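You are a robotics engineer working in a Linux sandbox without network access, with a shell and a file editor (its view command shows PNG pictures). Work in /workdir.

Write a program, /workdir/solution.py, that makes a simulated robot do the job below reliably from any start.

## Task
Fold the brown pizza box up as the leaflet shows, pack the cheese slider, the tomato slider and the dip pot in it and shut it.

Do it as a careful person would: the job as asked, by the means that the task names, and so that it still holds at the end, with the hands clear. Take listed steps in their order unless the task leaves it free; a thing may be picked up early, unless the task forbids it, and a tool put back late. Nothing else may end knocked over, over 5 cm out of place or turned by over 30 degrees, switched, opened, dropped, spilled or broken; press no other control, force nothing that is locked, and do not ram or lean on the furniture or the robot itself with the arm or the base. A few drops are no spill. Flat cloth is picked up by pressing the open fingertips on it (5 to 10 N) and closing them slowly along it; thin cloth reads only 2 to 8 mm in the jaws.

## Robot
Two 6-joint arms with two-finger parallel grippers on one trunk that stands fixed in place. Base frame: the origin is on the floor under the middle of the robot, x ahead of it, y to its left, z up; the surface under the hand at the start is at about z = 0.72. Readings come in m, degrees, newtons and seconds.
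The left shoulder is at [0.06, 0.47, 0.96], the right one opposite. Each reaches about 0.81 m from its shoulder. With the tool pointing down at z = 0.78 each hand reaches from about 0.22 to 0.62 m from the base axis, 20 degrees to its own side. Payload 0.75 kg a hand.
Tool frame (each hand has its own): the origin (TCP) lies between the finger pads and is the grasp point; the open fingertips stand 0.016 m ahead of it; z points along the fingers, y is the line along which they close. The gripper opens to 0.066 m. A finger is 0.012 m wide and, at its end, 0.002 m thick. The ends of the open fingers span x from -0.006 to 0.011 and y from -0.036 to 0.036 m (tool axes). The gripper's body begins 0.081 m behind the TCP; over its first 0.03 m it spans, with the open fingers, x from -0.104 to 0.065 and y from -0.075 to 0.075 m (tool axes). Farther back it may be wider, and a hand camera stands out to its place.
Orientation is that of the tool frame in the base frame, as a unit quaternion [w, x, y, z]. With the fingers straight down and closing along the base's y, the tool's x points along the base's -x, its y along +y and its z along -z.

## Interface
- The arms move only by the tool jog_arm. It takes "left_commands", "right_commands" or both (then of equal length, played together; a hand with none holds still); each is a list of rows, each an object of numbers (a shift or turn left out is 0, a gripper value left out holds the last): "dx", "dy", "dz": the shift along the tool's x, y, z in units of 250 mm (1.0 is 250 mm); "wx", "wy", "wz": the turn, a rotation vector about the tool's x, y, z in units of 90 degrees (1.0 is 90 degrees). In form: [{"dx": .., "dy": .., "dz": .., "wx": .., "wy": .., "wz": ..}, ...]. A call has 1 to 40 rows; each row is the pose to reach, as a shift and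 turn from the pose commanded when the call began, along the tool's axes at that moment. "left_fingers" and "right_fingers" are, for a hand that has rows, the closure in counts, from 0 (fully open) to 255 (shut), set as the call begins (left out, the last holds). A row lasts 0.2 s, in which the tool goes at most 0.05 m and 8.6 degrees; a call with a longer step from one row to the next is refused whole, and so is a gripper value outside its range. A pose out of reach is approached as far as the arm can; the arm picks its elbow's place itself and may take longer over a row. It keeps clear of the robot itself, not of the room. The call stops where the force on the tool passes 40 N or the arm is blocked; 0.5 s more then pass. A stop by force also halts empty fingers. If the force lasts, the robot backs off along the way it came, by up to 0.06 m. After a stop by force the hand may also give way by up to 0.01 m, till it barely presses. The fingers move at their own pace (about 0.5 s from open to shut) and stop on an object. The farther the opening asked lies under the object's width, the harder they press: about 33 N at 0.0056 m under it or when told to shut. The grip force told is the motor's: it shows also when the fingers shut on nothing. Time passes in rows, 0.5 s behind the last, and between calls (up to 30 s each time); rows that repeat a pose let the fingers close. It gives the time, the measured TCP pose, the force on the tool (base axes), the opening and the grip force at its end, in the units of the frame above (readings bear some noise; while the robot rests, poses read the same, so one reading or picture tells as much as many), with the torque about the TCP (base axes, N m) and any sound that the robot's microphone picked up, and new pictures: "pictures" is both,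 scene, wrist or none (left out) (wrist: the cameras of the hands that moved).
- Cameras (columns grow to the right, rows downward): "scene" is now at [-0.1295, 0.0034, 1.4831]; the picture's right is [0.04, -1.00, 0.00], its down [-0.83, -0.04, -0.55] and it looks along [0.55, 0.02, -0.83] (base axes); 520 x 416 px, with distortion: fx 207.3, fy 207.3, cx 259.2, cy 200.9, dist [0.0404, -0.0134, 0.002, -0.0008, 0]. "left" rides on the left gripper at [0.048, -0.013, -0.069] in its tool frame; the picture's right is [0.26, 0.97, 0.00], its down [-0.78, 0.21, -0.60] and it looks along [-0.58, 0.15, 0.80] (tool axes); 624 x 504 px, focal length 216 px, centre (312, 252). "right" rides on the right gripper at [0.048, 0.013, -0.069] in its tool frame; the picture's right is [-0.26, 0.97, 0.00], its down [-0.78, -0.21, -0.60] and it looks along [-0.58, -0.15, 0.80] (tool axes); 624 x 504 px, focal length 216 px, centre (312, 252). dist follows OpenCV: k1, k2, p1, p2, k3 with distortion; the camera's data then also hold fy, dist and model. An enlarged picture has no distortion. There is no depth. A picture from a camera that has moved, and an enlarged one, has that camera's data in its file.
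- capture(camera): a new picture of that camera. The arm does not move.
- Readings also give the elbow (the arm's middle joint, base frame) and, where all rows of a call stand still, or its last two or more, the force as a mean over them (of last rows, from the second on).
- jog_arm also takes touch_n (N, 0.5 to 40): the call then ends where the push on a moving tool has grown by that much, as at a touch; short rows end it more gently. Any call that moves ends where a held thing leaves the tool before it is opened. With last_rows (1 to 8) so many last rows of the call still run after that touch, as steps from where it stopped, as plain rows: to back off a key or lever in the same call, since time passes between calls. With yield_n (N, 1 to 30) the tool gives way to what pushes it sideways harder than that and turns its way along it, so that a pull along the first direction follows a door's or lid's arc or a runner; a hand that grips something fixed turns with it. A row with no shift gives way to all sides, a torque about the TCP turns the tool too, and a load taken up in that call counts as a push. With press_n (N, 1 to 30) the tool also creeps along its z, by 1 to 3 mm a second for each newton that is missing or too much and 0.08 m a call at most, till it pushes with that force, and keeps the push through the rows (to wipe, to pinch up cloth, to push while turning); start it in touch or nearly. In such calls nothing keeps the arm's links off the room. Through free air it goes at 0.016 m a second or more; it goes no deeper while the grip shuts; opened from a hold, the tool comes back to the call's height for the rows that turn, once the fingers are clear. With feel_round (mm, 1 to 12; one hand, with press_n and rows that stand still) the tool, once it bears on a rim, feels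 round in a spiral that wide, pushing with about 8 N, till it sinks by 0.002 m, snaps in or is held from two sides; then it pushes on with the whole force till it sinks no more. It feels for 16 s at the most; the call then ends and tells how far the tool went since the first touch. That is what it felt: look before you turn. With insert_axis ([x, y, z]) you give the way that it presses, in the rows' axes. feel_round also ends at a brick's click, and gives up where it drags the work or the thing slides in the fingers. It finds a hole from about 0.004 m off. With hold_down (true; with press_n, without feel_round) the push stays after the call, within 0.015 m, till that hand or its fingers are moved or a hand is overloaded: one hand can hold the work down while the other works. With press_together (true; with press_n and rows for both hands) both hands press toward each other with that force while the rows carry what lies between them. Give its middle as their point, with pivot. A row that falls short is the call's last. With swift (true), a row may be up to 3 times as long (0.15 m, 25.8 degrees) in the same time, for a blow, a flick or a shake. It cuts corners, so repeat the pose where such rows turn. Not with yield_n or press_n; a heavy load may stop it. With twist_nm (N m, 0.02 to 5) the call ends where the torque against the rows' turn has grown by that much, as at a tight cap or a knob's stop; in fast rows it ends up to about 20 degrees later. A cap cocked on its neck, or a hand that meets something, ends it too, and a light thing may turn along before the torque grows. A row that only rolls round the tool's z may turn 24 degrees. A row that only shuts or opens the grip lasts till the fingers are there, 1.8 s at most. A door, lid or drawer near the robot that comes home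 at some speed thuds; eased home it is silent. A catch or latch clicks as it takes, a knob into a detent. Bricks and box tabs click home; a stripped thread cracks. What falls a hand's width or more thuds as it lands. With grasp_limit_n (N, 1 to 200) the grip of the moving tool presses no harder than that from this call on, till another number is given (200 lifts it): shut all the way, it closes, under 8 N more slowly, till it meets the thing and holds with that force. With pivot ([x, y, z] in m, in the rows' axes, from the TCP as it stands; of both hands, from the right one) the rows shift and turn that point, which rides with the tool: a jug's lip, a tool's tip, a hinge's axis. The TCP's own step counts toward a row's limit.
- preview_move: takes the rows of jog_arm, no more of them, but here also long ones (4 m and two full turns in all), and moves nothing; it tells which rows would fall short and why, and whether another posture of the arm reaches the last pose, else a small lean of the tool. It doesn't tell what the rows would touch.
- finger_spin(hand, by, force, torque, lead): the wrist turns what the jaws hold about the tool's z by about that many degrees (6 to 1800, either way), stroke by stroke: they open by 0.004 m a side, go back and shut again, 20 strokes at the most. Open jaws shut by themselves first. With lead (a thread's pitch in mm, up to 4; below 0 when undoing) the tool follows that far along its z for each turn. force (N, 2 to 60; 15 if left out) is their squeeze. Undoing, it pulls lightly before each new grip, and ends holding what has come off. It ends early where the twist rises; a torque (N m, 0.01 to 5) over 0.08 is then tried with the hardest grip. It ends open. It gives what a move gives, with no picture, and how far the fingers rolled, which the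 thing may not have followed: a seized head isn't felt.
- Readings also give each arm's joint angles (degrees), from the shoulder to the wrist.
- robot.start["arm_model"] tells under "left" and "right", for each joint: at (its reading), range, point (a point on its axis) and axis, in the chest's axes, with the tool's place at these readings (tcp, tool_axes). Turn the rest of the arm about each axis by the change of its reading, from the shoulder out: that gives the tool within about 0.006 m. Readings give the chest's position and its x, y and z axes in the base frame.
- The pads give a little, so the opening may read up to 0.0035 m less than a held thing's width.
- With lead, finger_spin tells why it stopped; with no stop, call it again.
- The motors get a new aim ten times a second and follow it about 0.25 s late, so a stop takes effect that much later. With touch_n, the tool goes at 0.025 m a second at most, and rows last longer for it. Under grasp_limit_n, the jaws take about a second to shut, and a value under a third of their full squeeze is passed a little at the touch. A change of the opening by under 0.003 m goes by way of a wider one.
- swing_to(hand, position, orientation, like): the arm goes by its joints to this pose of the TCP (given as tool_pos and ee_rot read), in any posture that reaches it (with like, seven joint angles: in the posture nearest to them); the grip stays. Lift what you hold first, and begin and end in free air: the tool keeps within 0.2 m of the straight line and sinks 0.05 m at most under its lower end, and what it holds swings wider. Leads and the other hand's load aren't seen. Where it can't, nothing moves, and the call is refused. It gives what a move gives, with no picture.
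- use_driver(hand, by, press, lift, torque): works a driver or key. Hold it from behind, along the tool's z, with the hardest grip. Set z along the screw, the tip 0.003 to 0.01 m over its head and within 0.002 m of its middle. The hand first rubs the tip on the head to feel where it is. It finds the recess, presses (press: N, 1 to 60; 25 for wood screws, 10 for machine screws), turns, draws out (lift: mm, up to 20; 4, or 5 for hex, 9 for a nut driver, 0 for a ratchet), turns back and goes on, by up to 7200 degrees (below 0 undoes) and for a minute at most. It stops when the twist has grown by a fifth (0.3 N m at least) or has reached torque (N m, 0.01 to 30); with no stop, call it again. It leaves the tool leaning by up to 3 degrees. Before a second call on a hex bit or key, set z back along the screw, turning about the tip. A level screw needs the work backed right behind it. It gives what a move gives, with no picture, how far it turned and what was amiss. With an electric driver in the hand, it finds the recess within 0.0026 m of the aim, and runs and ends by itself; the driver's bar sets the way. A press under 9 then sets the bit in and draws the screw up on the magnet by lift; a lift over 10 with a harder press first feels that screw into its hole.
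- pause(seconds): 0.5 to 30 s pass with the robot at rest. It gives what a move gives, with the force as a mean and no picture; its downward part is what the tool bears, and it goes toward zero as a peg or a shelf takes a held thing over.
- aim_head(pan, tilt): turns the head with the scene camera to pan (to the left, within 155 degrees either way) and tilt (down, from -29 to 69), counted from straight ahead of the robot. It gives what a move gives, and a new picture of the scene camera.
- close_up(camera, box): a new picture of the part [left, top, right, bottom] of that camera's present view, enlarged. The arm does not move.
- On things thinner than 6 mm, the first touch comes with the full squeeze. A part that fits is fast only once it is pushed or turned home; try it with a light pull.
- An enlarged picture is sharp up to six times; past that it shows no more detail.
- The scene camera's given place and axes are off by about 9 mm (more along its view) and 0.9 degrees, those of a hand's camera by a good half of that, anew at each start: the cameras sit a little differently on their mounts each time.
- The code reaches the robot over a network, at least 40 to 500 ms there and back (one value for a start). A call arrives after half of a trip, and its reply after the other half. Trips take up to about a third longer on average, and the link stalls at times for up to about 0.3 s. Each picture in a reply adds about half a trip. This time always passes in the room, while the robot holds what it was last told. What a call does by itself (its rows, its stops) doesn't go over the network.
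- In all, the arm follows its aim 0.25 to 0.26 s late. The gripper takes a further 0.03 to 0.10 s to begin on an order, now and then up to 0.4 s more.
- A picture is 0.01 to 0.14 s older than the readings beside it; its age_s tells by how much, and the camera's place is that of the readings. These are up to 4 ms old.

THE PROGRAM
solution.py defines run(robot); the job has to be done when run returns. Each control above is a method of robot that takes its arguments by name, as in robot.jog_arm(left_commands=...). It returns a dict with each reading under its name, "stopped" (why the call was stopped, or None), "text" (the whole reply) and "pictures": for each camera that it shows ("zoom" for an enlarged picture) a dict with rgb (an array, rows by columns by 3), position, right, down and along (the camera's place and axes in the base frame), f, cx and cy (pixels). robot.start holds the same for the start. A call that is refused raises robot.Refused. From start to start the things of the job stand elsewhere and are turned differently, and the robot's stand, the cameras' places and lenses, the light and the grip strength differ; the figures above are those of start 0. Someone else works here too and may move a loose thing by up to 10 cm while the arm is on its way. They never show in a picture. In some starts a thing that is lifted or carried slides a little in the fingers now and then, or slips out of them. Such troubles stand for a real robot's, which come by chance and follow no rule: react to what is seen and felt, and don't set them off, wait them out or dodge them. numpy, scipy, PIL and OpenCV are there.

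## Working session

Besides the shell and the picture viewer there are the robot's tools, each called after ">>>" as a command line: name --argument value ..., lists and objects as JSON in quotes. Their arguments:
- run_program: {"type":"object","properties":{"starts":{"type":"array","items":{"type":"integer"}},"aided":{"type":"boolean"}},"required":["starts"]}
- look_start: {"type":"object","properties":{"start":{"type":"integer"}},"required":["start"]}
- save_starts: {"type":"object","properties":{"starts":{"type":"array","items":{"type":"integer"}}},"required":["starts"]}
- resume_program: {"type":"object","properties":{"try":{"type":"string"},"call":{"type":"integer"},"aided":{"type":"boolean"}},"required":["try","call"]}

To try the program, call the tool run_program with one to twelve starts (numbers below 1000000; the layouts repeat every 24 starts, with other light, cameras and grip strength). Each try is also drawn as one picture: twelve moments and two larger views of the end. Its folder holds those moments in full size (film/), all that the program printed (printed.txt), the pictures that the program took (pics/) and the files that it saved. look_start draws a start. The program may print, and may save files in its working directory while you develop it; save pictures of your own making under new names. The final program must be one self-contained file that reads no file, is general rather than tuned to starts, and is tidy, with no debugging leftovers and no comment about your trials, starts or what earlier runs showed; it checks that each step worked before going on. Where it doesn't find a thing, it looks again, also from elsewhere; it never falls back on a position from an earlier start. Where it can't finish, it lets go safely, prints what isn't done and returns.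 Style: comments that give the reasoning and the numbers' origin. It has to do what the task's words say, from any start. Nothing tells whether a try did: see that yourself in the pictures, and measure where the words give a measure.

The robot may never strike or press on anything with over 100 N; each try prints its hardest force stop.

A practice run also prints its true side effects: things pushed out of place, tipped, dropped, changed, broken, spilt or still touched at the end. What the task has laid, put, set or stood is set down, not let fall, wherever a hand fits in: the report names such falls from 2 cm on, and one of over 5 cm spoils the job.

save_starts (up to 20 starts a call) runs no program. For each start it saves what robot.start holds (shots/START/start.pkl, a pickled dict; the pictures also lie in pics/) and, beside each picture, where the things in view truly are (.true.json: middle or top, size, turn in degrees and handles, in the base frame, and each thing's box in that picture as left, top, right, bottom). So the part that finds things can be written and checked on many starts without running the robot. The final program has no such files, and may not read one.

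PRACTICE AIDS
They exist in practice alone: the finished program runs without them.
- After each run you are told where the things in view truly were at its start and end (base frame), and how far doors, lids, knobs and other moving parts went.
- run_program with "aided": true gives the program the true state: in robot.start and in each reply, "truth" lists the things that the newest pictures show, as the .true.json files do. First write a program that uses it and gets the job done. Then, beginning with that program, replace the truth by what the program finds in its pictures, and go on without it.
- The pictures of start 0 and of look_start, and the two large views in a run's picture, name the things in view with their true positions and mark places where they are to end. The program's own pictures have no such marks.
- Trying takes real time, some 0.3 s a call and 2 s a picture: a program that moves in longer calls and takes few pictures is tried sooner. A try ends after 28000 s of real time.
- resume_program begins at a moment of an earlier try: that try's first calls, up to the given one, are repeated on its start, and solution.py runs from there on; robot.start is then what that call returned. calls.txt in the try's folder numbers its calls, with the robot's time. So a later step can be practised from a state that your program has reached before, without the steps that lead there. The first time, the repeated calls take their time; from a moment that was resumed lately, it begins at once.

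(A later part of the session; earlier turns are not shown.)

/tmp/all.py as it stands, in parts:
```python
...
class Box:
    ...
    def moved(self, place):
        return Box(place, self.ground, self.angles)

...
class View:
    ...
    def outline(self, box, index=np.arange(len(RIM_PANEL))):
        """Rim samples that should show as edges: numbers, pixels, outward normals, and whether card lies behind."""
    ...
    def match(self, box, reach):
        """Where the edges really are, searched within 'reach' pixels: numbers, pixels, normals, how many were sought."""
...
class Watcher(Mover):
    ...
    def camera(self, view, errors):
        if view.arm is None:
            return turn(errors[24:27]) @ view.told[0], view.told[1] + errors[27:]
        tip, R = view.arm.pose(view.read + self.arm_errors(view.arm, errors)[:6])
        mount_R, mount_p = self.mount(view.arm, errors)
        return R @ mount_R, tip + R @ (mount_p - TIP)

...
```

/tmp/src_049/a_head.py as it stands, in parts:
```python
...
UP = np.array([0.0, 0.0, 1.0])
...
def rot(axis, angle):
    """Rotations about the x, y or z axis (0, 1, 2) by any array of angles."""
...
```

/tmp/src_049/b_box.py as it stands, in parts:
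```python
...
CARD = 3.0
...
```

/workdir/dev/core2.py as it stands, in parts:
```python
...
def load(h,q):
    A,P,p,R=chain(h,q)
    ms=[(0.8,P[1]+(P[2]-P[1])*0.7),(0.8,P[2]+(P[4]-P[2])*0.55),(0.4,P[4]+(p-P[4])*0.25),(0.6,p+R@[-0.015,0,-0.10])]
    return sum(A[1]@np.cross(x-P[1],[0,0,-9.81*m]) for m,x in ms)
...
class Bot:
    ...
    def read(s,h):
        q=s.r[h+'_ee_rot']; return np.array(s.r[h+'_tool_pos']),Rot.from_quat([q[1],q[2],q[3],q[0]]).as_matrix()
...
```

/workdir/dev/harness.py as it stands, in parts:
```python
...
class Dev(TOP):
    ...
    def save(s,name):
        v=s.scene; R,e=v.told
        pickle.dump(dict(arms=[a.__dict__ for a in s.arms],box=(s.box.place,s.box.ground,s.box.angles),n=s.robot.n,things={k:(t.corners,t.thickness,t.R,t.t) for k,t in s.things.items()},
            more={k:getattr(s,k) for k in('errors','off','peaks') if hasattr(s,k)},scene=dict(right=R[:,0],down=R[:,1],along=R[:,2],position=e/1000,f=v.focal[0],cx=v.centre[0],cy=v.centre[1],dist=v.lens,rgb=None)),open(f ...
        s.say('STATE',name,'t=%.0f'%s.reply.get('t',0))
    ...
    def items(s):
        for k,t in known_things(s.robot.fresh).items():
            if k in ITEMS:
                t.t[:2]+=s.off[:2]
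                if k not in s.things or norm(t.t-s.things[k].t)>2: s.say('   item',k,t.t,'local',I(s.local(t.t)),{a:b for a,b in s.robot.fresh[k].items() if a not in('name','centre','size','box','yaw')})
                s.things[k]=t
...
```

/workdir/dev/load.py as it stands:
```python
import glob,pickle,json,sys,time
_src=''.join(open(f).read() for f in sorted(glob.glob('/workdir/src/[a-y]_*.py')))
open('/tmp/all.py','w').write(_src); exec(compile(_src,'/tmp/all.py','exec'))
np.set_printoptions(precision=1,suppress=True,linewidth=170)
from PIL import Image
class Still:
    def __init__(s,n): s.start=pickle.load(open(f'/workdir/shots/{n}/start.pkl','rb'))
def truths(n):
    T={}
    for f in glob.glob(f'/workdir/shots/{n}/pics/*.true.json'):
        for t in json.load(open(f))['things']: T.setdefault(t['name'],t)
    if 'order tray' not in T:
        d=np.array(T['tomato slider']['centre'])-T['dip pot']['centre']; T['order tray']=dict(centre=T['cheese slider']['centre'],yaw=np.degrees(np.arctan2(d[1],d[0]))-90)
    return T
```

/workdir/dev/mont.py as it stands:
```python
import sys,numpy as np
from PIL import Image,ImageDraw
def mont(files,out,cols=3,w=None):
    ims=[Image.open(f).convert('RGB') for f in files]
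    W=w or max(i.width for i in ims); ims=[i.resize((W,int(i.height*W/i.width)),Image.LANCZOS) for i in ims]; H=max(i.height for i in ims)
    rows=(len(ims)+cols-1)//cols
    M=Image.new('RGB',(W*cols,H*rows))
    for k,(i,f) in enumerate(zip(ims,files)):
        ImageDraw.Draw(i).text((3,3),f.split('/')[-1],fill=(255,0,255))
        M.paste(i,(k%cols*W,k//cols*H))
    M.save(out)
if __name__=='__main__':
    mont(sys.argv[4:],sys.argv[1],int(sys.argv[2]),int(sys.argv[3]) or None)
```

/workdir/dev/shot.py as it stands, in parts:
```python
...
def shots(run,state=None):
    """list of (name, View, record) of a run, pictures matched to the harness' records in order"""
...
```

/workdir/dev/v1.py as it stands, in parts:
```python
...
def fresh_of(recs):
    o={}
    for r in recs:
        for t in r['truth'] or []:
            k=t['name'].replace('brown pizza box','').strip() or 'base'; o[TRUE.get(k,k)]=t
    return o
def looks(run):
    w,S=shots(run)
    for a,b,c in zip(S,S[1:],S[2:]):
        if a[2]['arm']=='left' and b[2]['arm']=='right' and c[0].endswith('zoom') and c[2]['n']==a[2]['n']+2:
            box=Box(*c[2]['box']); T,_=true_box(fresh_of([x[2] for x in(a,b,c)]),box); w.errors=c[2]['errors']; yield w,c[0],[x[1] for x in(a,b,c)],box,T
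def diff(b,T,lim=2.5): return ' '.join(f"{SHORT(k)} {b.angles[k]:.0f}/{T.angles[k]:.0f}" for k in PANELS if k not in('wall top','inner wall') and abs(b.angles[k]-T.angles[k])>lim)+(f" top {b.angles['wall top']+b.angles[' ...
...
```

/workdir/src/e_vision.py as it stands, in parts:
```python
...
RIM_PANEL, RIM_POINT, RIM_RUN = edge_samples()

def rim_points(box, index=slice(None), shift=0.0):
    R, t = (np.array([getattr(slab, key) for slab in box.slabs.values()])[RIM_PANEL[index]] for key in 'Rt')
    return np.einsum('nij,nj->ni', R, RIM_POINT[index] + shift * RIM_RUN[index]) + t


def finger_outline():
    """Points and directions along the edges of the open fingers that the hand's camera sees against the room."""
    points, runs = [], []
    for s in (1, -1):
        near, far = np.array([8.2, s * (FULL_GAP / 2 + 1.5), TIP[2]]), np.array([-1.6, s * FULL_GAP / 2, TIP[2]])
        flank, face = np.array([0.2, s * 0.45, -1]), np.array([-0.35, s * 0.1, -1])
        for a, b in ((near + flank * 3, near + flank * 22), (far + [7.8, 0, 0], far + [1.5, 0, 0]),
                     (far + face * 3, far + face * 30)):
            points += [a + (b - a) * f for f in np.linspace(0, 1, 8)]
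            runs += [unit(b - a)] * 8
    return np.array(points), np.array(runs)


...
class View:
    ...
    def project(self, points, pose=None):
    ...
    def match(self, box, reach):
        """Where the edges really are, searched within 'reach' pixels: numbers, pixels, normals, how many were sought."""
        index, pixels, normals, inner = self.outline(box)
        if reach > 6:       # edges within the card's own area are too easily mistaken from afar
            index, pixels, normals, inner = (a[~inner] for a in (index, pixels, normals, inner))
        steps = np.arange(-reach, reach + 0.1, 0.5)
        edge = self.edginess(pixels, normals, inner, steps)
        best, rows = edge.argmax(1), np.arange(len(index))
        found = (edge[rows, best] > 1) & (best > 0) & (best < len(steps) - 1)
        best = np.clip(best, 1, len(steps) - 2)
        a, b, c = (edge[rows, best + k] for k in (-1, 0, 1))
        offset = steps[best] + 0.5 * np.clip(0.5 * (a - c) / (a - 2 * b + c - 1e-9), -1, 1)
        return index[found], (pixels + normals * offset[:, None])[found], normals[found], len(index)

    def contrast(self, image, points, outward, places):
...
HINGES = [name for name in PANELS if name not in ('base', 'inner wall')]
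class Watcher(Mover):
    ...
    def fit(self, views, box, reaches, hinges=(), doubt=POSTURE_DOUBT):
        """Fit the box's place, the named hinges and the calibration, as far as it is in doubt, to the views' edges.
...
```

View /tmp/z.png

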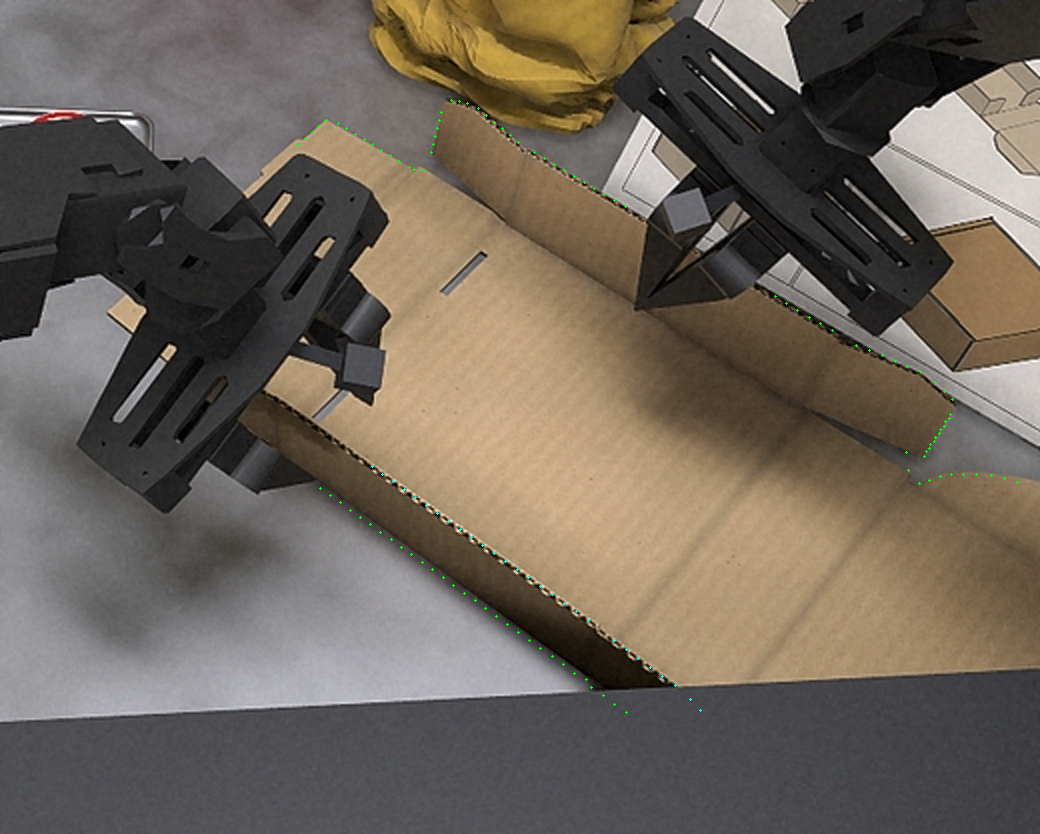

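View /tmp/h.png

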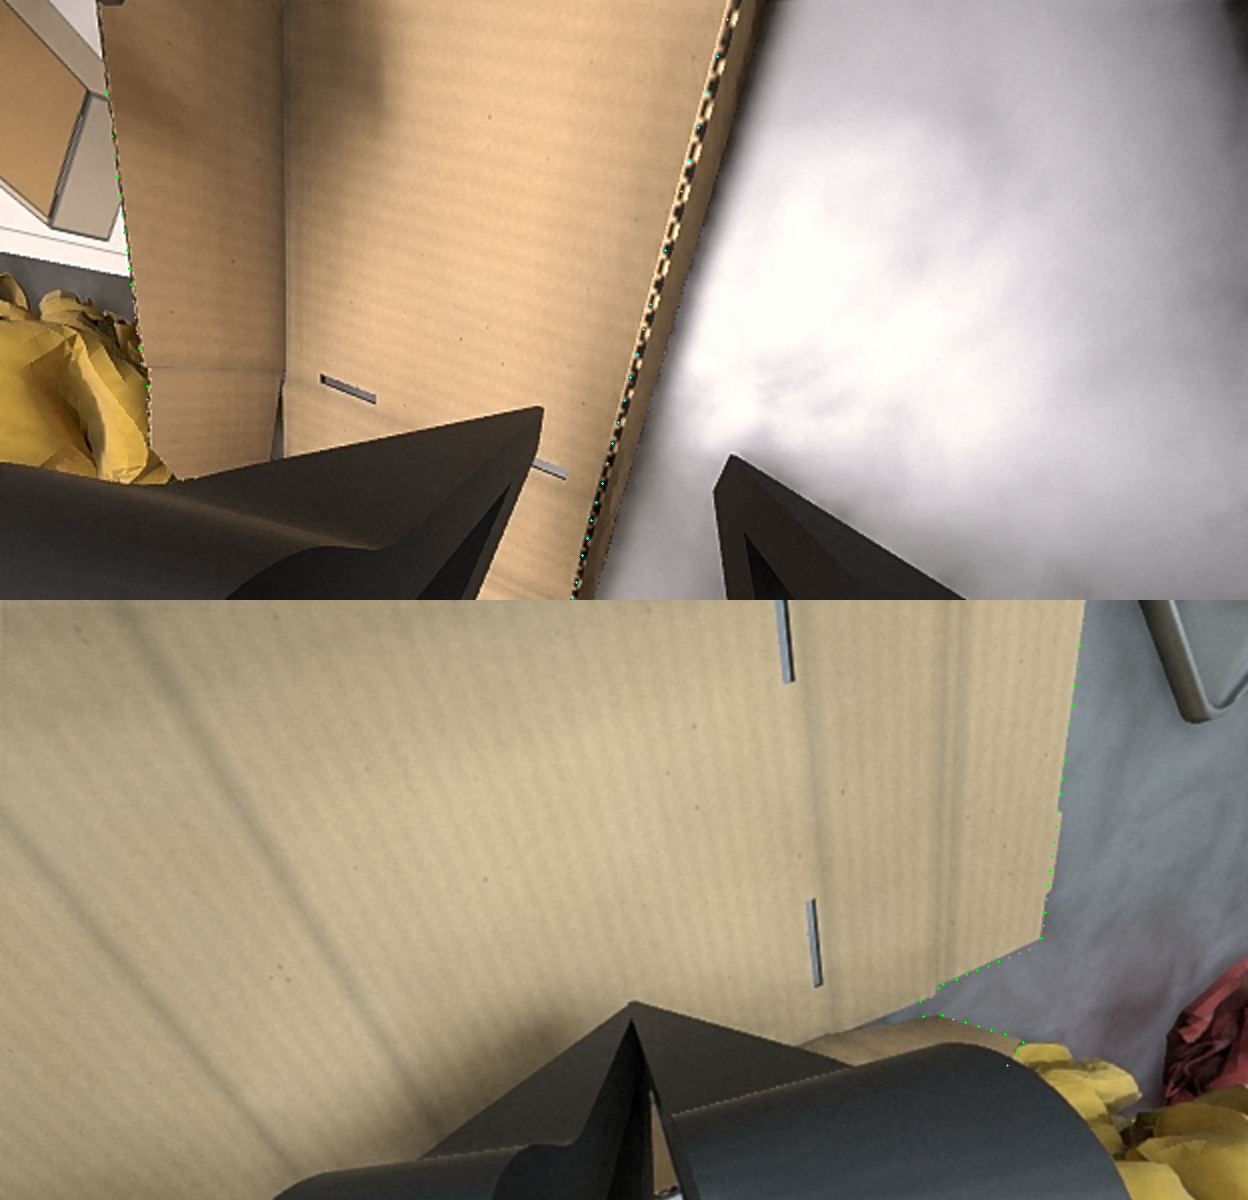

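```bash
cd /workdir && export OMP_NUM_THREADS=1 && cat > /tmp/a.py <<'E'
exec(open('/workdir/dev/v1.py').read().split("if __name__")[0])
w,S=shots('037_start11')
for name,v,r in S:
    if name in('065_zoom','158_zoom','283_zoom'):
        F=fresh_of([r]); print(name)
        b=F['base']; c=np.array(b['centre'])*1000; print(b)
        R=rot(2,np.radians(b['yaw']-90))
        for k,t in F.items():
            if 'pivot' in t: print('  ',k,'pivot',(np.array(t['pivot'])*1000-c)@R,'centre',(np.array(t['centre'])*1000-c)@R if 'centre' in t else None,{a:x for a,x in t.items() if a not in('pivot','centre','box','name')})
E
python3 /tmp/a.py | cut -c1-260
```

```text
065_zoom
{'name': 'brown pizza box', 'centre': [0.3, -0.195, 0.721], 'size': [0.193, 0.183, 0.003], 'yaw': 141.0, 'tilt': 0, 'foot_top_z': [0.72, 0.723]}
   inner wall pivot [153.4  -1.9   1. ] centre [180.4  -1.9   1. ] {'handles': [[0.427, -0.041, 0.721]], 'moves': 'turns', 'axis': [0.77, -0.64, 0.0], 'now': 0.1, 'shut_open': [90.0, 0.0]}
   back wall pivot [-91.7   0.4   1. ] centre [-118.7    0.4    0. ] {'moves': 'turns', 'axis': [-0.77, 0.64, 0.0], 'now': -0.0, 'shut_open': [90.0, 0.0]}
   wall top pivot [147.   -1.9   1. ] centre [150.6  -1.6   1. ] {'moves': 'turns', 'axis': [0.77, -0.64, 0.0], 'now': -0.1, 'shut_open': [90.0, 0.0]}
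   front wall pivot [91.5 -1.8  0. ] centre [119.3  -1.2   1. ] {'moves': 'turns', 'axis': [0.77, -0.64, 0.0], 'now': 0.0, 'shut_open': [90.0, 0.0]}
   back ear- pivot [ -89.2 -125.     1. ] centre [-118.9 -123.3    1. ] {'handles': [[0.299, -0.375, 0.722]], 'moves': 'turns', 'axis': [-0.77, 0.64, 0.0], 'now': 0.2, 'shut_open': [90.0, 0.0]}
   front ear+ pivot [ 89.1 123.6   1. ] centre [118.1 122.7   1. ] {'handles': [[0.297, -0.011, 0.722]], 'moves': 'turns', 'axis': [0.77, -0.64, 0.0], 'now': 0.0, 'shut_open': [90.0, 0.0]}
   side- pivot [ -1.  -97.3   0. ] centre [  -1.  -124.3    1. ] {'moves': 'turns', 'axis': [-0.64, -0.77, 0.0], 'now': 0.1, 'shut_open': [90.0, 0.0]}
   lid pivot [-146.3    1.2    0. ] centre [-233.     1.7    0. ] {'moves': 'turns', 'axis': [-0.77, 0.64, 0.0], 'now': 0.0, 'shut_open': [90.0, 0.0]}
   back ear+ pivot [-87.1 125.    1. ] centre [-116.3  124.6    1. ] {'handles': [[0.119, -0.227, 0.722]], 'moves': 'turns', 'axis': [-0.77, 0.64, 0.0], 'now': 0.3, 'shut_open': [90.0, 0.0]}
   side+ pivot [ 0.8 95.9  0. ] centre [  1.6 123.5   1. ] {'moves': 'turns', 'axis': [0.64, 0.77, 0.0], 'now': 0.2, 'shut_open': [90.0, 0.0]}
   wing- pivot [-234.2  -90.6    0. ] centre [-237.2 -112.3    1. ] {'handles': [[0.243, -0.471, 0.722]], 'moves': 'turns', 'axis': [-0.64, -0.77, 0.0], 'now': 0.0, 'shut_open': [90.0, 0.0]}
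158_zoom
{'name': 'brown pizza box', 'centre': [0.37, -0.247, 0.721], 'size': [0.193, 0.183, 0.003], 'yaw': 135.0, 'tilt': 0, 'foot_top_z': [0.72, 0.723]}
   side+ pivot [ 1.4 96.2  0. ] centre [  1.4 100.4  28. ] {'moves': 'turns', 'axis': [0.71, 0.7, 0.0], 'now': 80.8, 'shut_open': [90.0, 0.0]}
   front ear+ pivot [ 89.1 100.4  28. ] centre [118.8 100.4  28. ] {'handles': [[0.399, -0.076, 0.744]], 'moves': 'turns', 'axis': [0.11, -0.11, -0.99], 'now': -0.9, 'shut_open': [90.0, 0.0]}
   side- pivot [  0.  -96.2   0. ] centre [ -0.7 -98.3  28. ] {'moves': 'turns', 'axis': [-0.71, -0.7, 0.0], 'now': 86.3, 'shut_open': [90.0, 0.0]}
   back ear- pivot [-87.7 -97.6  29. ] centre [-116.7 -103.9   28. ] {'handles': [[0.348, -0.422, 0.737]], 'moves': 'turns', 'axis': [-0.05, 0.05, -1.0], 'now': -12.6, 'shut_open': [90.0, 0.0]}
   back wall pivot [-91.2   0.7   0. ] centre [-118.1    0.7    1. ] {'moves': 'turns', 'axis': [-0.7, 0.71, 0.0], 'now': 0.0, 'shut_open': [90.0, 0.0]}
   front wall pivot [92.6 -0.7  0. ] centre [119.5  -0.7   1. ] {'moves': 'turns', 'axis': [0.7, -0.71, 0.0], 'now': 0.1, 'shut_open': [90.0, 0.0]}
   front ear- pivot [ 87.7 -99.   29. ] centre [ 116.7 -105.4   28. ] {'handles': [[0.546, -0.227, 0.737]], 'moves': 'turns', 'axis': [0.05, -0.05, 1.0], 'now': -12.6, 'shut_open': [90.0, 0.0]}
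   wall top pivot [147.1  -1.4   1. ] centre [150.6  -0.7   1. ] {'moves': 'turns', 'axis': [0.7, -0.71, 0.0], 'now': -0.2, 'shut_open': [90.0, 0.0]}
   back ear+ pivot [-87.  101.1  28. ] centre [-116.   101.8   28. ] {'handles': [[0.2, -0.273, 0.744]], 'moves': 'turns', 'axis': [-0.11, 0.11, 0.99], 'now': -1.0, 'shut_open': [90.0, 0.0]}
   inner wall pivot [154.1  -1.4   1. ] centre [181.   -1.4   1. ] {'handles': [[0.513, -0.106, 0.722]], 'moves': 'turns', 'axis': [0.7, -0.71, 0.0], 'now': 0.0, 'shut_open': [90.0, 0.0]}
   lid pivot [-145.7    1.4    1. ] centre [-232.6    2.1    1. ] {'moves': 'turns', 'axis': [-0.7, 0.71, 0.0], 'now': -0.0, 'shut_open': [90.0, 0.0]}
283_zoom
{'name': 'brown pizza box', 'centre': [0.315, -0.187, 0.722], 'size': [0.193, 0.183, 0.003], 'yaw': 139.0, 'tilt': 0, 'foot_top_z': [0.72, 0.723]}
   side- pivot [  1.8 -96.5   0. ] centre [  1.7 -97.9  27. ] {'moves': 'turns', 'axis': [-0.65, -0.76, 0.0], 'now': 86.5, 'shut_open': [90.0, 0.0]}
   front ear- pivot [ 88.9 -97.7  28. ] centre [ 90.9 -68.   29. ] {'handles': [[0.409, -0.147, 0.741]], 'moves': 'turns', 'axis': [0.05, -0.04, 1.0], 'now': 86.8, 'shut_open': [90.0, 0.0]}
   back ear- pivot [-87.1 -99.5  28. ] centre [-89.2 -69.6  29. ] {'handles': [[0.291, -0.286, 0.741]], 'moves': 'turns', 'axis': [-0.05, 0.04, -1.0], 'now': 86.6, 'shut_open': [90.0, 0.0]}
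   inner wall pivot [153.9   1.3   0. ] centre [180.8   0.8   0. ] {'handles': [[0.445, -0.035, 0.722]], 'moves': 'turns', 'axis': [0.76, -0.65, 0.0], 'now': 0.1, 'shut_open': [90.0, 0.0]}
   front ear+ pivot [ 87.9 101.6  27. ] centre [90.8 72.3 31. ] {'handles': [[0.338, -0.085, 0.752]], 'moves': 'turns', 'axis': [0.12, -0.1, -0.99], 'now': 86.0, 'shut_open': [90.0, 0.0]}
   wall top pivot [147.5   1.    0. ] centre [150.3   0.8   0. ] {'moves': 'turns', 'axis': [0.76, -0.65, 0.0], 'now': -0.1, 'shut_open': [90.0, 0.0]}
   front wall pivot [92.2  0.6 -1. ] centre [119.9   0.8   0. ] {'moves': 'turns', 'axis': [0.76, -0.65, 0.0], 'now': 0.2, 'shut_open': [90.0, 0.0]}
   back wall pivot [-90.8  -0.7   0. ] centre [-118.4   -0.9    0. ] {'moves': 'turns', 'axis': [-0.76, 0.65, 0.0], 'now': -0.0, 'shut_open': [90.0, 0.0]}
   back ear+ pivot [-88.   99.7  27. ] centre [-90.   71.5  31. ] {'handles': [[0.219, -0.224, 0.752]], 'moves': 'turns', 'axis': [-0.12, 0.1, 0.99], 'now': 86.5, 'shut_open': [90.0, 0.0]}
   side+ pivot [-0.3 96.4  0. ] centre [ -0.  100.7  27. ] {'moves': 'turns', 'axis': [0.65, 0.76, 0.0], 'now': 81.3, 'shut_open': [90.0, 0.0]}
```

```bash
cd /workdir && export OMP_NUM_THREADS=1 && cat > /tmp/a.py <<'E'
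exec(open('/workdir/dev/v1.py').read().split("if __name__")[0])
out=[]
for w,name,views,box,T in looks('037_start11'):
    if name in('158_zoom','184_zoom'):
        v=views[2]; v.R,v.eye=w.camera(v,w.errors)
        b=w.fit([v],T.moved(T.place+[4.5,5.2,.5]),(5,3))[0]; print(name,b.place-T.place)
        b2,_,sh=w.fit([v],b,(8,5,3),HINGES); print(b2.place-T.place,diff(b2,T,1),sh)
        b2,_,sh=w.fit(views,b,(8,5,3),HINGES); print(b2.place-T.place,diff(b2,T,1),sh)
        T2=T.moved(T.place+[4.3,5.0,.5]); s=4
        im=cv2.resize(v.raw.astype(np.uint8),None,fx=s,fy=s,interpolation=cv2.INTER_CUBIC)
        idx,px,nr,inner=v.outline(T2)
        for p,i in zip(px,inner): cv2.circle(im,tuple((p*s).astype(int)),2,(0,255,0) if not i else (0,255,255),-1)
        idx,px,nr,_=v.match(T2,5)
        for p in px: cv2.circle(im,tuple((p*s).astype(int)),2,(255,0,0),-1)
        out.append(im[100:1450,400:2000])
Image.fromarray(out[0]).save('/tmp/z.png')
E
python3 /tmp/a.py
```

```text
158_zoom [3.4 7.2 0.6]
[5.  5.6 0.7] FW -1/0 S+ 79/81 S- 89/86 BE- -11/-13 0.8071428571428572
[4.8 5.5 0.8] FW -1/0 S+ 79/81 S- 89/86 BE- -11/-13 0.8007662835249042
184_zoom [ 4.6  6.6 -0.3]
[5.  4.9 0.2] S+ 86/88 S- 90/86 BE- -11/-12 0.8857142857142857
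[4.2 4.5 0.5] FW 2/0 S+ 93/88 S- 89/86 BE- -11/-12 0.6202898550724638
```

View /tmp/z.png

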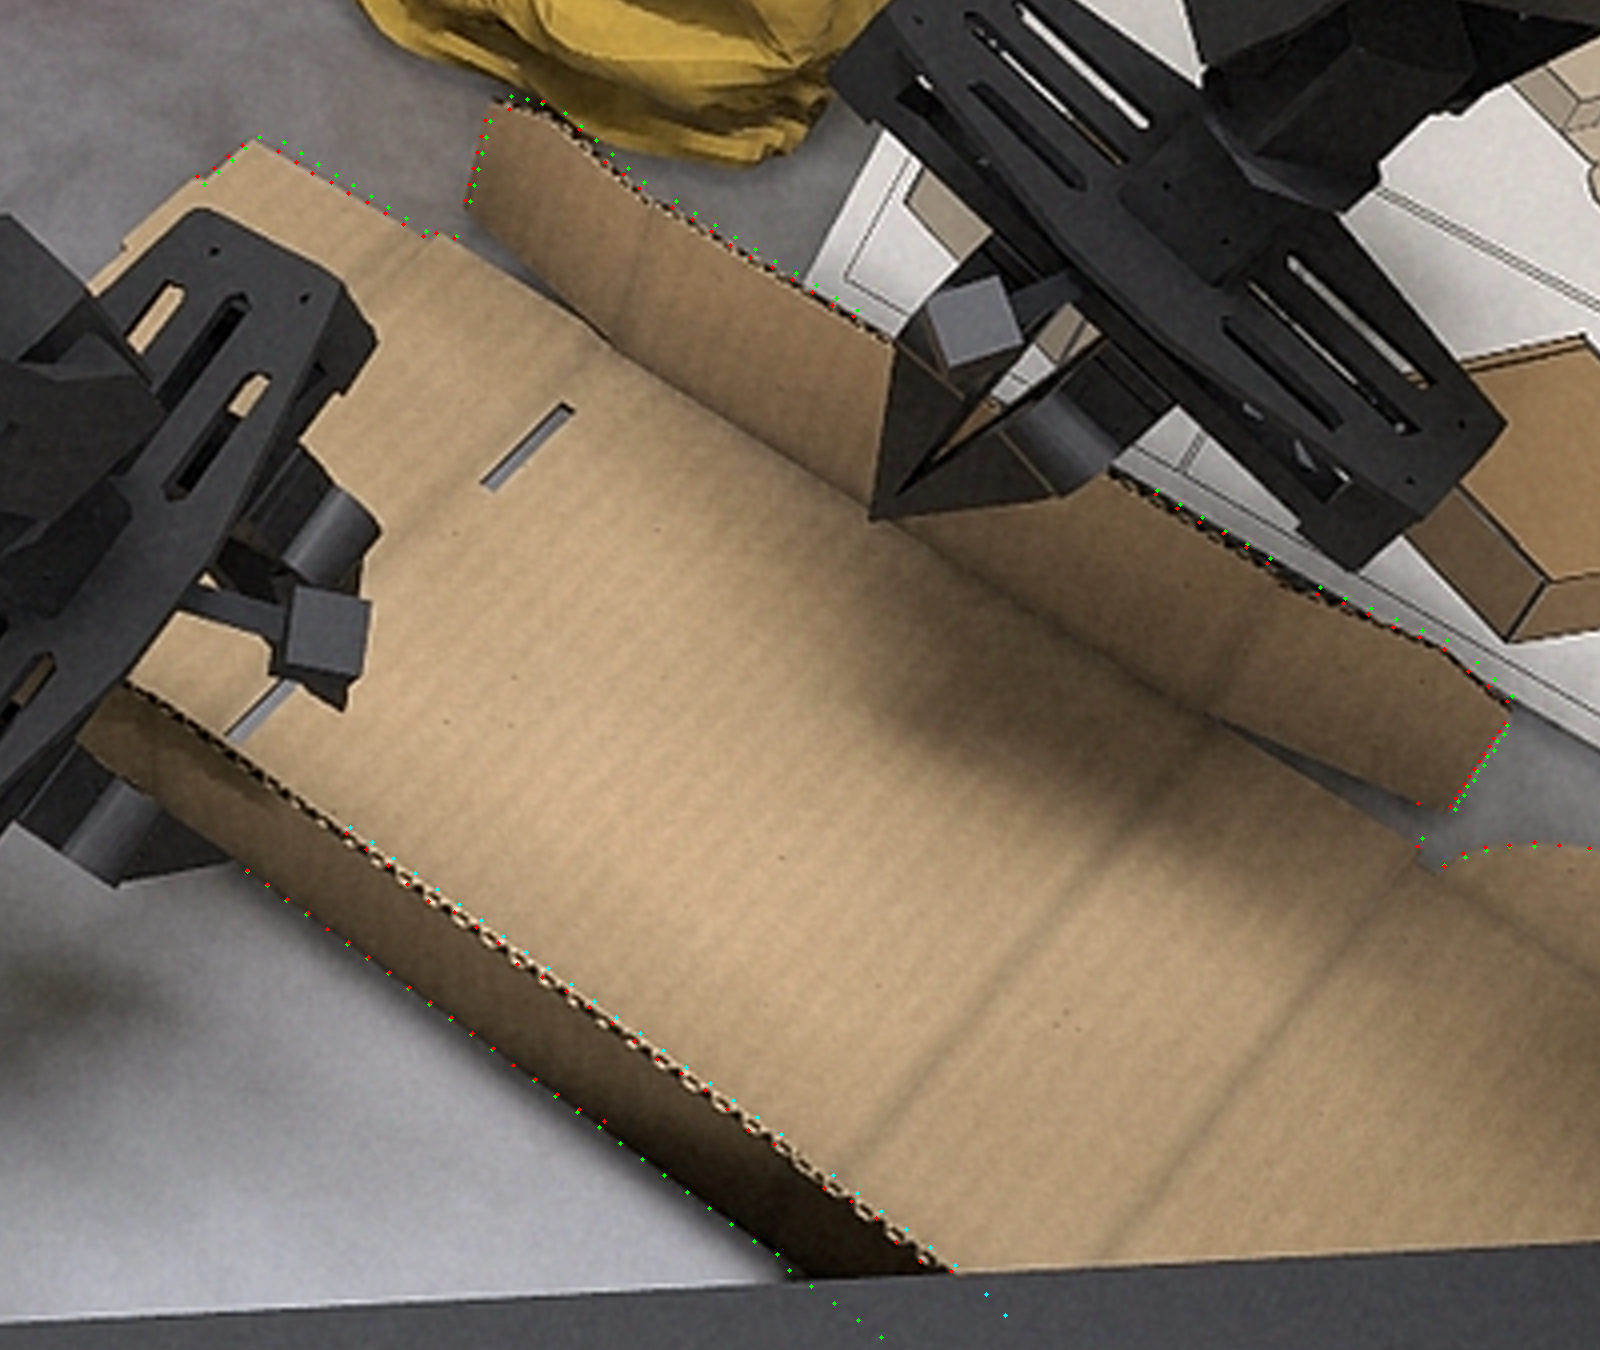

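```bash
cd /workdir && export OMP_NUM_THREADS=1 && cat > /tmp/a.py <<'E'
exec(open('/workdir/dev/load.py').read())
names=set()
for n in range(24):
    T=truths(n); names|=set(T)
    L=T.get('pizza box leaflet'); t=T['order tray']
    print(n,'leaf',L and (np.array(L['centre'])*1000,L['yaw'],L['size'],L.get('tilt')),'tray',np.array(t['centre'][:2])*1000,round(t['yaw']),'box',np.array(T['brown pizza box']['centre'][:2])*1000,T['brown pizza box']['yaw']-90)
print([n for n in names if 'brown' not in n])
E
python3 /tmp/a.py; python3 dev/mont.py /tmp/m.png 4 520 shots/{0,3,7,8,11,13,17,18,19,21,22,23}/pics/*scene.png
```

```text
0 leaf (array([ 441., -536.,  853.]), -138.0, [0.42, 0.193, 0.265], 0) tray [562. -11.] 36 box [ 306. -245.] 52.0
1 leaf (array([ 407., -510.,  853.]), -131.0, [0.42, 0.193, 0.265], 0) tray [539.  97.] 143 box [ 288. -219.] 59.0
2 leaf None tray [595. 161.] 39 box [ 398. -127.] 45.0
3 leaf None tray [598. 176.] 77 box [ 334. -150.] 20.0
4 leaf (array([ 494., -499.,  853.]), -140.0, [0.42, 0.193, 0.265], 0) tray [595.  89.] 141 box [ 330. -225.] 12.0
5 leaf None tray [586. 170.] 40 box [ 385. -107.] 43.0
6 leaf None tray [552. 115.] 143 box [ 314. -227.] 41.0
7 leaf (array([ 430., -511.,  853.]), -133.0, [0.42, 0.193, 0.265], 0) tray [486.  49.] 31 box [ 337. -239.] 51.0
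8 leaf (array([ 517., -469.,  853.]), -139.0, [0.42, 0.193, 0.265], 0) tray [638.  99.] -221 box [ 366. -165.] 23.0
9 leaf (array([ 453., -529.,  853.]), -132.0, [0.42, 0.193, 0.265], 0) tray [521. 110.] -14 box [ 315. -225.] 43.0
10 leaf None tray [517. 159.] -43 box [ 413. -240.] 29.0
11 leaf None tray [552.  69.] -6 box [ 292. -180.] 70.0
12 leaf (array([ 482., -514.,  853.]), -132.0, [0.42, 0.193, 0.265], 0) tray [552. 136.] -200 box [ 381. -203.] 33.0
13 leaf None tray [607. 176.] -29 box [ 405. -178.] 37.0
14 leaf (array([ 519., -452.,  853.]), -132.0, [0.42, 0.193, 0.265], 0) tray [629. 132.] -30 box [ 328. -164.] 50.0
15 leaf None tray [592. 201.] -20 box [ 373. -154.] 40.0
16 leaf None tray [625. 178.] -27 box [ 426. -197.] 39.0
17 leaf (array([ 473., -544.,  853.]), -132.0, [0.42, 0.193, 0.265], 0) tray [489.  70.] -109 box [ 284. -236.] 14.0
18 leaf (array([ 495., -443.,  853.]), -135.0, [0.42, 0.193, 0.265], 0) tray [612. 164.] -72 box [ 352. -179.] 20.0
19 leaf None tray [491. 144.] -32 box [ 352. -226.] 11.0
20 leaf (array([ 449., -538.,  853.]), -141.0, [0.42, 0.193, 0.265], 0) tray [594.  38.] -45 box [ 327. -247.] 24.0
21 leaf None tray [516. 122.] 167 box [ 322. -229.] 13.0
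22 leaf (array([ 442., -527.,  853.]), -143.0, [0.42, 0.193, 0.265], 0) tray [500.  97.] -84 box [ 286. -218.] 42.0
23 leaf (array([ 428., -513.,  853.]), -137.0, [0.42, 0.193, 0.265], 0) tray [539.  78.] -171 box [ 355. -229.] 45.0
['cheese slider', 'order tray', 'tomato slider', 'pizza box leaflet', 'dip pot', 'yellow t-shirt']
```

View /tmp/m.png

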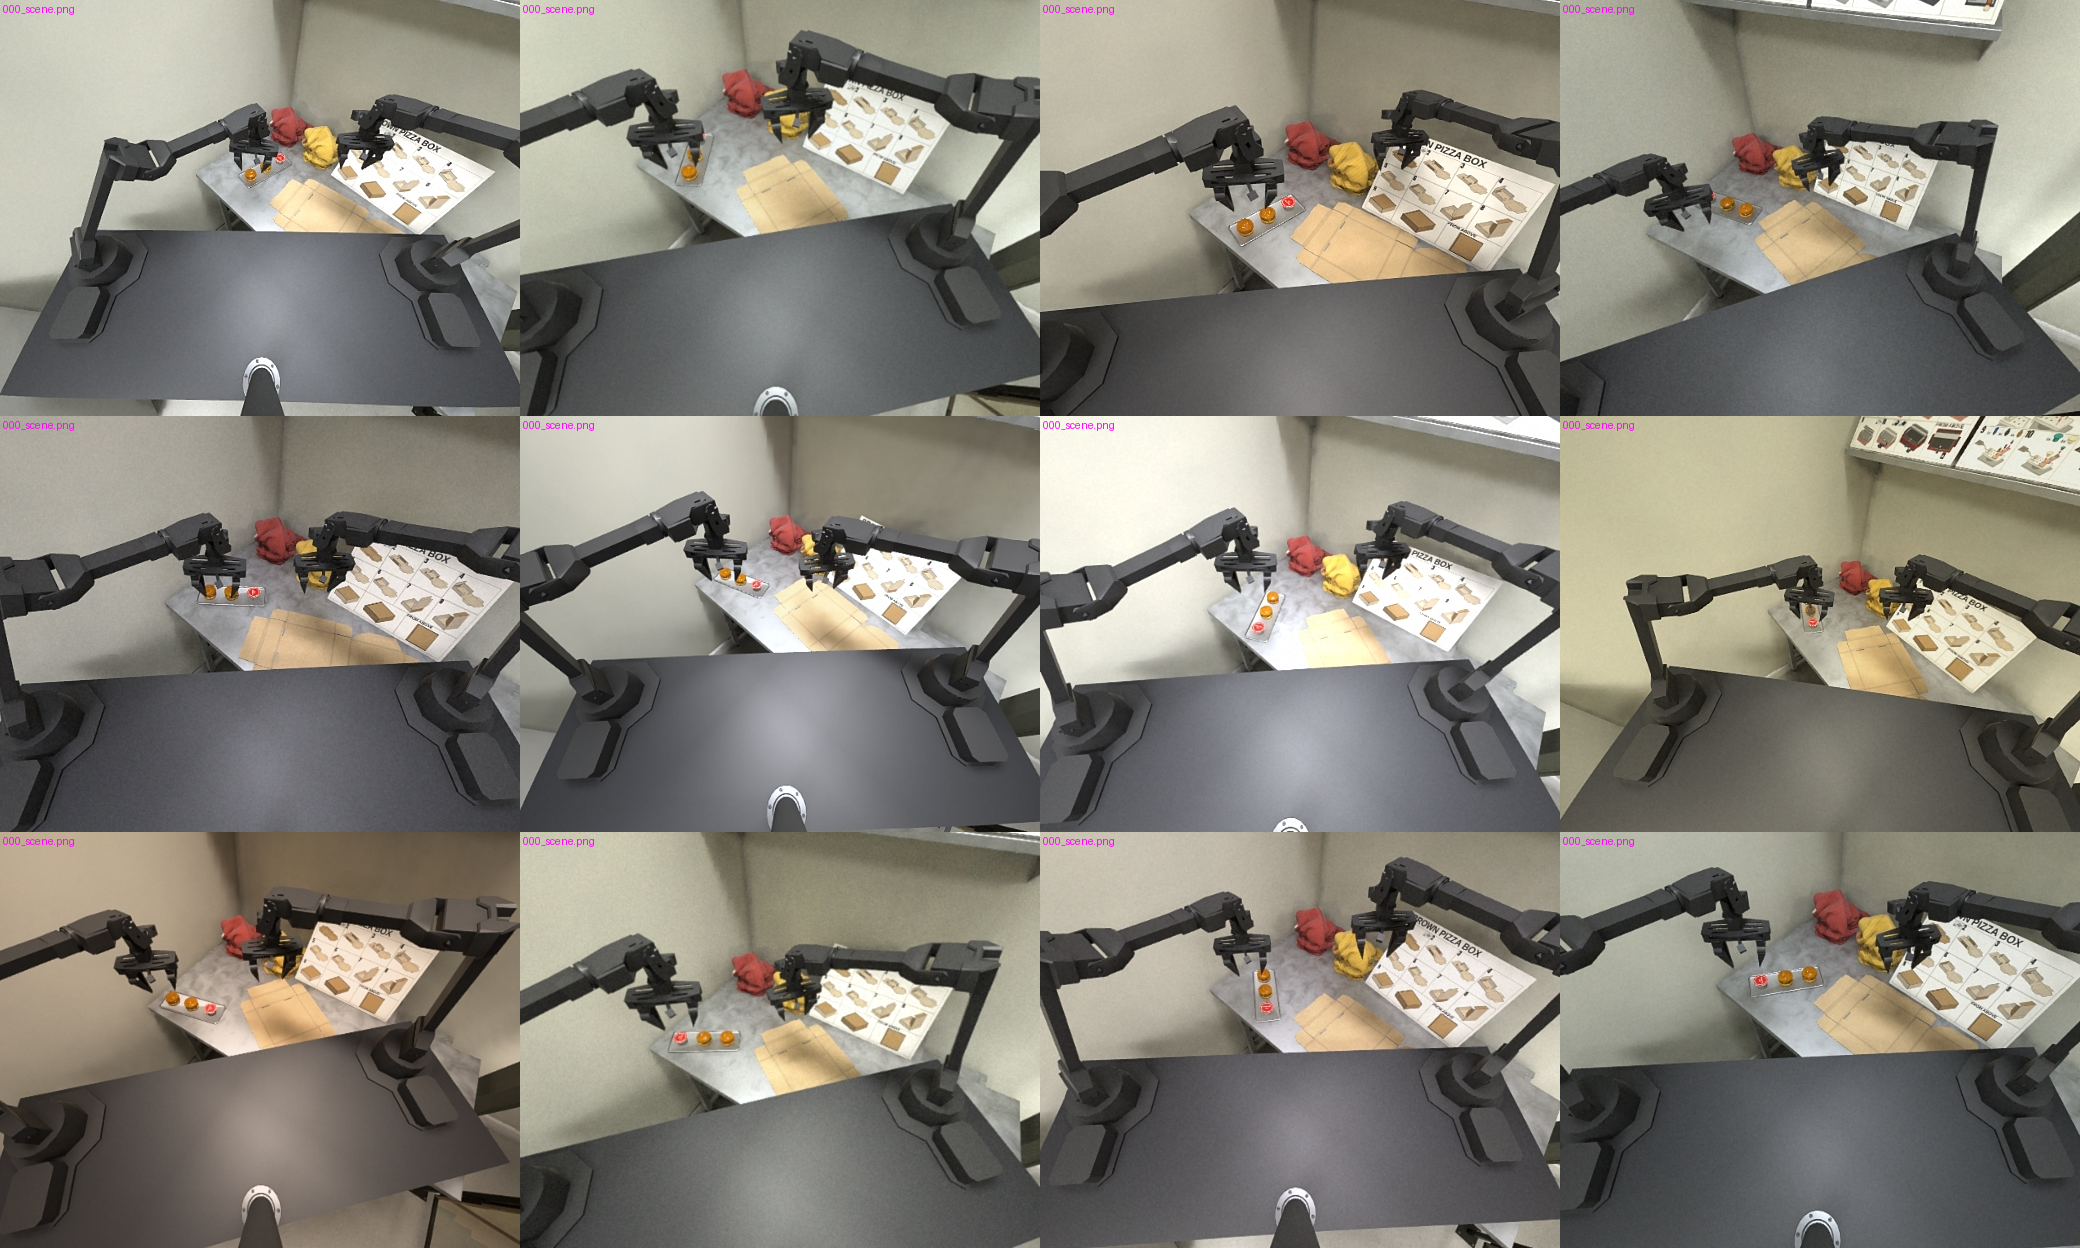

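```bash
cd /workdir && export OMP_NUM_THREADS=1 && cat > /tmp/a.py <<'E'
exec(open('/workdir/dev/load.py').read())
for n in range(24):
    T=truths(n)
    if 'yellow t-shirt' in T: print(n,T['yellow t-shirt'])
print(truths(0)['order tray'],truths(0)['dip pot'],truths(0)['cheese slider'],truths(0)['pizza box leaflet'])
E
python3 /tmp/a.py; ls runs/049_start20/ runs/049_start20/pics | head -40; grep -l "shirt" runs/*/* 2>/dev/null | head; grep -h -o '"name": "[a-z -]*shirt"[^}]*' runs/037_start11/pics/*.true.json 2>/dev/null | sort | uniq -c | sort -rn | head -5
```

```text
7 {'name': 'yellow t-shirt', 'centre': [0.675, -0.29, 0.764], 'corners': [[0.733, -0.44, 0.727], [0.806, -0.301, 0.722], [0.666, -0.192, 0.782], [0.561, -0.303, 0.723]], 'top_z': 0.864, 'own_corners': [[0.614, -0.362, 0.723], [0.669, -0.269, 0.722], [0.708, -0.438, 0.732], [0.584, -0.296, 0.721]], 'lies_open': 0.12, 'neck': [0.775, -0.235, 0.724], 'box': [287, 142, 339, 196]}
17 {'name': 'yellow t-shirt', 'centre': [0.675, -0.29, 0.764], 'corners': [[0.733, -0.44, 0.727], [0.806, -0.301, 0.722], [0.666, -0.192, 0.782], [0.561, -0.303, 0.723]], 'top_z': 0.864, 'own_corners': [[0.614, -0.362, 0.723], [0.669, -0.269, 0.722], [0.708, -0.438, 0.732], [0.584, -0.296, 0.721]], 'lies_open': 0.12, 'neck': [0.775, -0.235, 0.724], 'box': [280, 138, 326, 183]}
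21 {'name': 'yellow t-shirt', 'centre': [0.675, -0.29, 0.764], 'corners': [[0.733, -0.44, 0.727], [0.806, -0.301, 0.722], [0.666, -0.192, 0.781], [0.561, -0.303, 0.723]], 'top_z': 0.864, 'own_corners': [[0.614, -0.362, 0.723], [0.669, -0.269, 0.722], [0.708, -0.438, 0.732], [0.584, -0.296, 0.721]], 'lies_open': 0.12, 'neck': [0.775, -0.235, 0.724], 'box': [253, 140, 294, 182]}
{'name': 'order tray', 'centre': [0.562, -0.011, 0.724], 'size': [0.1, 0.27, 0.009], 'yaw': 36.0, 'tilt': 0, 'foot_top_z': [0.72, 0.729], 'box': [238, 152, 292, 189]} {'name': 'dip pot', 'centre': [0.615, -0.082, 0.738], 'size': [0.052, 0.052, 0.028], 'yaw': 36.0, 'tilt': 0, 'foot_top_z': [0.724, 0.752], 'box': [275, 154, 285, 165]} {'name': 'cheese slider', 'centre': [0.562, -0.011, 0.745], 'size': [0.055, 0.055, 0.042], 'yaw': 36.0, 'tilt': 0, 'foot_top_z': [0.724, 0.766], 'box': [260, 162, 271, 173]} {'name': 'pizza box leaflet', 'centre': [0.441, -0.536, 0.853], 'size': [0.42, 0.193, 0.265], 'yaw': -138.0, 'tilt': 0, 'foot_top_z': [0.72, 0.985], 'box': [331, 118, 495, 234]}
runs/049_start20/:
calls.txt
film
film.png
log.txt
pics
printed.txt
rec.pkl
shots.pkl
solution.py
state_cheese.pkl
state_dip.pkl
state_down.pkl
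state_flap.pkl
state_tomato.pkl
state_wing+.pkl
state_wing-.pkl

runs/049_start20/pics:
348_zoom.json
348_zoom.png
349_left.json
349_left.png
350_right.json
350_right.png
351_zoom.json
351_zoom.png
361_left.json
361_left.png
362_right.json
362_right.png
363_zoom.json
363_zoom.png
381_left.json
381_left.png
382_right.json
382_right.png
383_zoom.json
383_zoom.png
393_left.json
runs/007_start16/log.pkl
runs/027_start1/shots.pkl
runs/028_start1/shots.pkl
runs/029_start1/shots.pkl
runs/030_start1/shots.pkl
runs/033_start1/shots.pkl
runs/034_start1/shots.pkl
runs/037_start1/shots.pkl
runs/037_start11/shots.pkl
runs/037_start20/shots.pkl
```

>>> save_starts --starts '[120,121,122,123,124,125,126,127,128,129,130,131,132,133,134,135,136,137,138,139]'

```text
shots/120: start.pkl, pics/000_scene.true.json, pics/000_right.true.json, pics/000_left.true.json
shots/121: start.pkl, pics/000_scene.true.json, pics/000_right.true.json, pics/000_left.true.json
shots/122: start.pkl, pics/000_scene.true.json, pics/000_right.true.json, pics/000_left.true.json
shots/123: start.pkl, pics/000_scene.true.json, pics/000_right.true.json, pics/000_left.true.json
shots/124: start.pkl, pics/000_scene.true.json, pics/000_right.true.json, pics/000_left.true.json
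shots/125: start.pkl, pics/000_scene.true.json, pics/000_right.true.json, pics/000_left.true.json
shots/126: start.pkl, pics/000_scene.true.json, pics/000_right.true.json, pics/000_left.true.json
shots/127: start.pkl, pics/000_scene.true.json, pics/000_right.true.json, pics/000_left.true.json
shots/128: start.pkl, pics/000_scene.true.json, pics/000_right.true.json, pics/000_left.true.json
shots/129: start.pkl, pics/000_scene.true.json, pics/000_right.true.json, pics/000_left.true.json
shots/130: start.pkl, pics/000_scene.true.json, pics/000_right.true.json, pics/000_left.true.json
shots/131: start.pkl, pics/000_scene.true.json, pics/000_right.true.json, pics/000_left.true.json
shots/132: start.pkl, pics/000_scene.true.json, pics/000_right.true.json, pics/000_left.true.json
shots/133: start.pkl, pics/000_scene.true.json, pics/000_right.true.json, pics/000_left.true.json
shots/134: start.pkl, pics/000_scene.true.json, pics/000_right.true.json, pics/000_left.true.json
shots/135: start.pkl, pics/000_scene.true.json, pics/000_right.true.json, pics/000_left.true.json
shots/136: start.pkl, pics/000_scene.true.json, pics/000_right.true.json, pics/000_left.true.json
shots/137: start.pkl, pics/000_scene.true.json, pics/000_right.true.json, pics/000_left.true.json
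shots/138: start.pkl, pics/000_scene.true.json, pics/000_right.true.json, pics/000_left.true.json
shots/139: start.pkl, pics/000_scene.true.json, pics/000_right.true.json, pics/000_left.true.json
```

```bash
cd /workdir && export OMP_NUM_THREADS=1 && python3 - <<'E'
import re
p='src/e_vision.py'; s=open(p).read()
old=s[s.index("def rim_points("):s.index("def finger_outline")]
new='''def rim_points(box, index=slice(None), shift=0.0, inset=0.0):
    """The rim samples in the room, shifted along the rim, and set in by a share of the way to the card's other face."""
    R, t = (np.array([getattr(slab, key) for slab in box.slabs.values()])[RIM_PANEL[index]] for key in 'Rt')
    points = RIM_POINT[index] + shift * RIM_RUN[index] + inset * UP * (CARD - 2 * RIM_POINT[index])
    return np.einsum('nij,nj->ni', R, points) + t


'''
s=s.replace(old,new)
s=s.replace('''        return index[found], (pixels + normals * offset[:, None])[found], normals[found], len(index)
''','''        # Where the cut face shows, it is about its middle that has been found.
        points, middles = rim_points(box, index), rim_points(box, index, inset=0.5)
        cut_shows = np.sum((middles - points) * (self.eye - points), axis=1) > 0
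        offset += cut_shows * np.sum((pixels - self.project(middles)) * normals, axis=1)
        return index[found], (pixels + normals * offset[:, None])[found], normals[found], len(index)
''')
open(p,'w').write(s)
E
python3 dev/v1.py 037_start11 049 2>&1 | cut -c1-200
```

```text
037_start11 065_zoom 0.77 [4.2 5.1 0.7] []  0.5s
037_start11 079_zoom 0.87 [3.9 5.3 0.5] []  0.5s
037_start11 103_zoom 0.90 [4.1 5.4 0.5] ['S-']  0.6s
037_start11 125_zoom 0.75 [4.5 4.2 0.5] ['S-', 'FE-', 'BE-']  0.9s
037_start11 136_zoom 0.77 [3.3 7.1 0.3] []  0.5s
037_start11 158_zoom 0.65 [4.3 6.  0.8] ['S+'] S+ 92/81 0.6s
037_start11 173_zoom 0.73 [4.8 5.8 0.8] ['FE+', 'BE+']  0.8s
037_start11 184_zoom 0.66 [4.2 5.4 0.3] [] S+ 92/88 0.5s
037_start11 194_zoom 0.67 [4.2 5.  0.5] [] S+ 92/88 0.5s
037_start11 212_zoom 0.72 [5.2 5.4 0.7] ['BE+']  0.7s
037_start11 223_zoom 0.73 [4.  5.4 0.6] []  0.5s
037_start11 240_zoom 0.61 [4.6 5.7 0.3] ['FE+'] S+ 85/81 0.6s
037_start11 256_zoom 0.68 [4.1 5.2 0.8] ['FE-']  0.7s
037_start11 272_zoom 0.72 [3.9 5.3 0.4] ['BE-']  0.6s
037_start11 283_zoom 0.74 [4.1 4.9 0.6] []  0.5s
037_start11 300_zoom 0.37 [ 3.4 10.   1.2] ['FW', 'WT'] FW 31/14 S+ 85/81 top 22/43 2.6s
037_start11 317_zoom 0.67 [3.8 4.9 0.6] ['FW', 'WT']  2.9s
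049 351_zoom 0.69 [-4.6 -0.5 -0.2] [] F 4/0 S- 87/89 W- 89/95 0.5s
049 363_zoom 0.78 [-3.3 -0.7  0. ] [] W- 91/95 0.5s
049 383_zoom 0.82 [-3.2 -1.7 -0.4] ['F'] W- 90/95 0.7s
049 395_zoom 0.82 [-3.7 -1.9 -0.3] [] W+ -2/1 W- 90/95 0.6s
049 416_zoom 0.67 [-3.8 -2.6 -0.1] ['W+'] FW 95/90 W+ 78/86 W- 92/95 0.6s
049 429_zoom 0.63 [-2.2 -1.5 -0.1] []  0.5s
049 444_zoom 0.68 [-4.2 -0.7 -0.3] []  0.6s
049 459_zoom 0.76 [-2.6 -1.7 -0.3] [] BE- 93/90 0.6s
049 475_zoom 0.62 [-2.8 -1.5 -0.2] [] FW 87/90 0.5s
049 507_zoom 0.73 [-2.4  0.3 -0.4] ['BW', 'L', 'F']  1.1s
```

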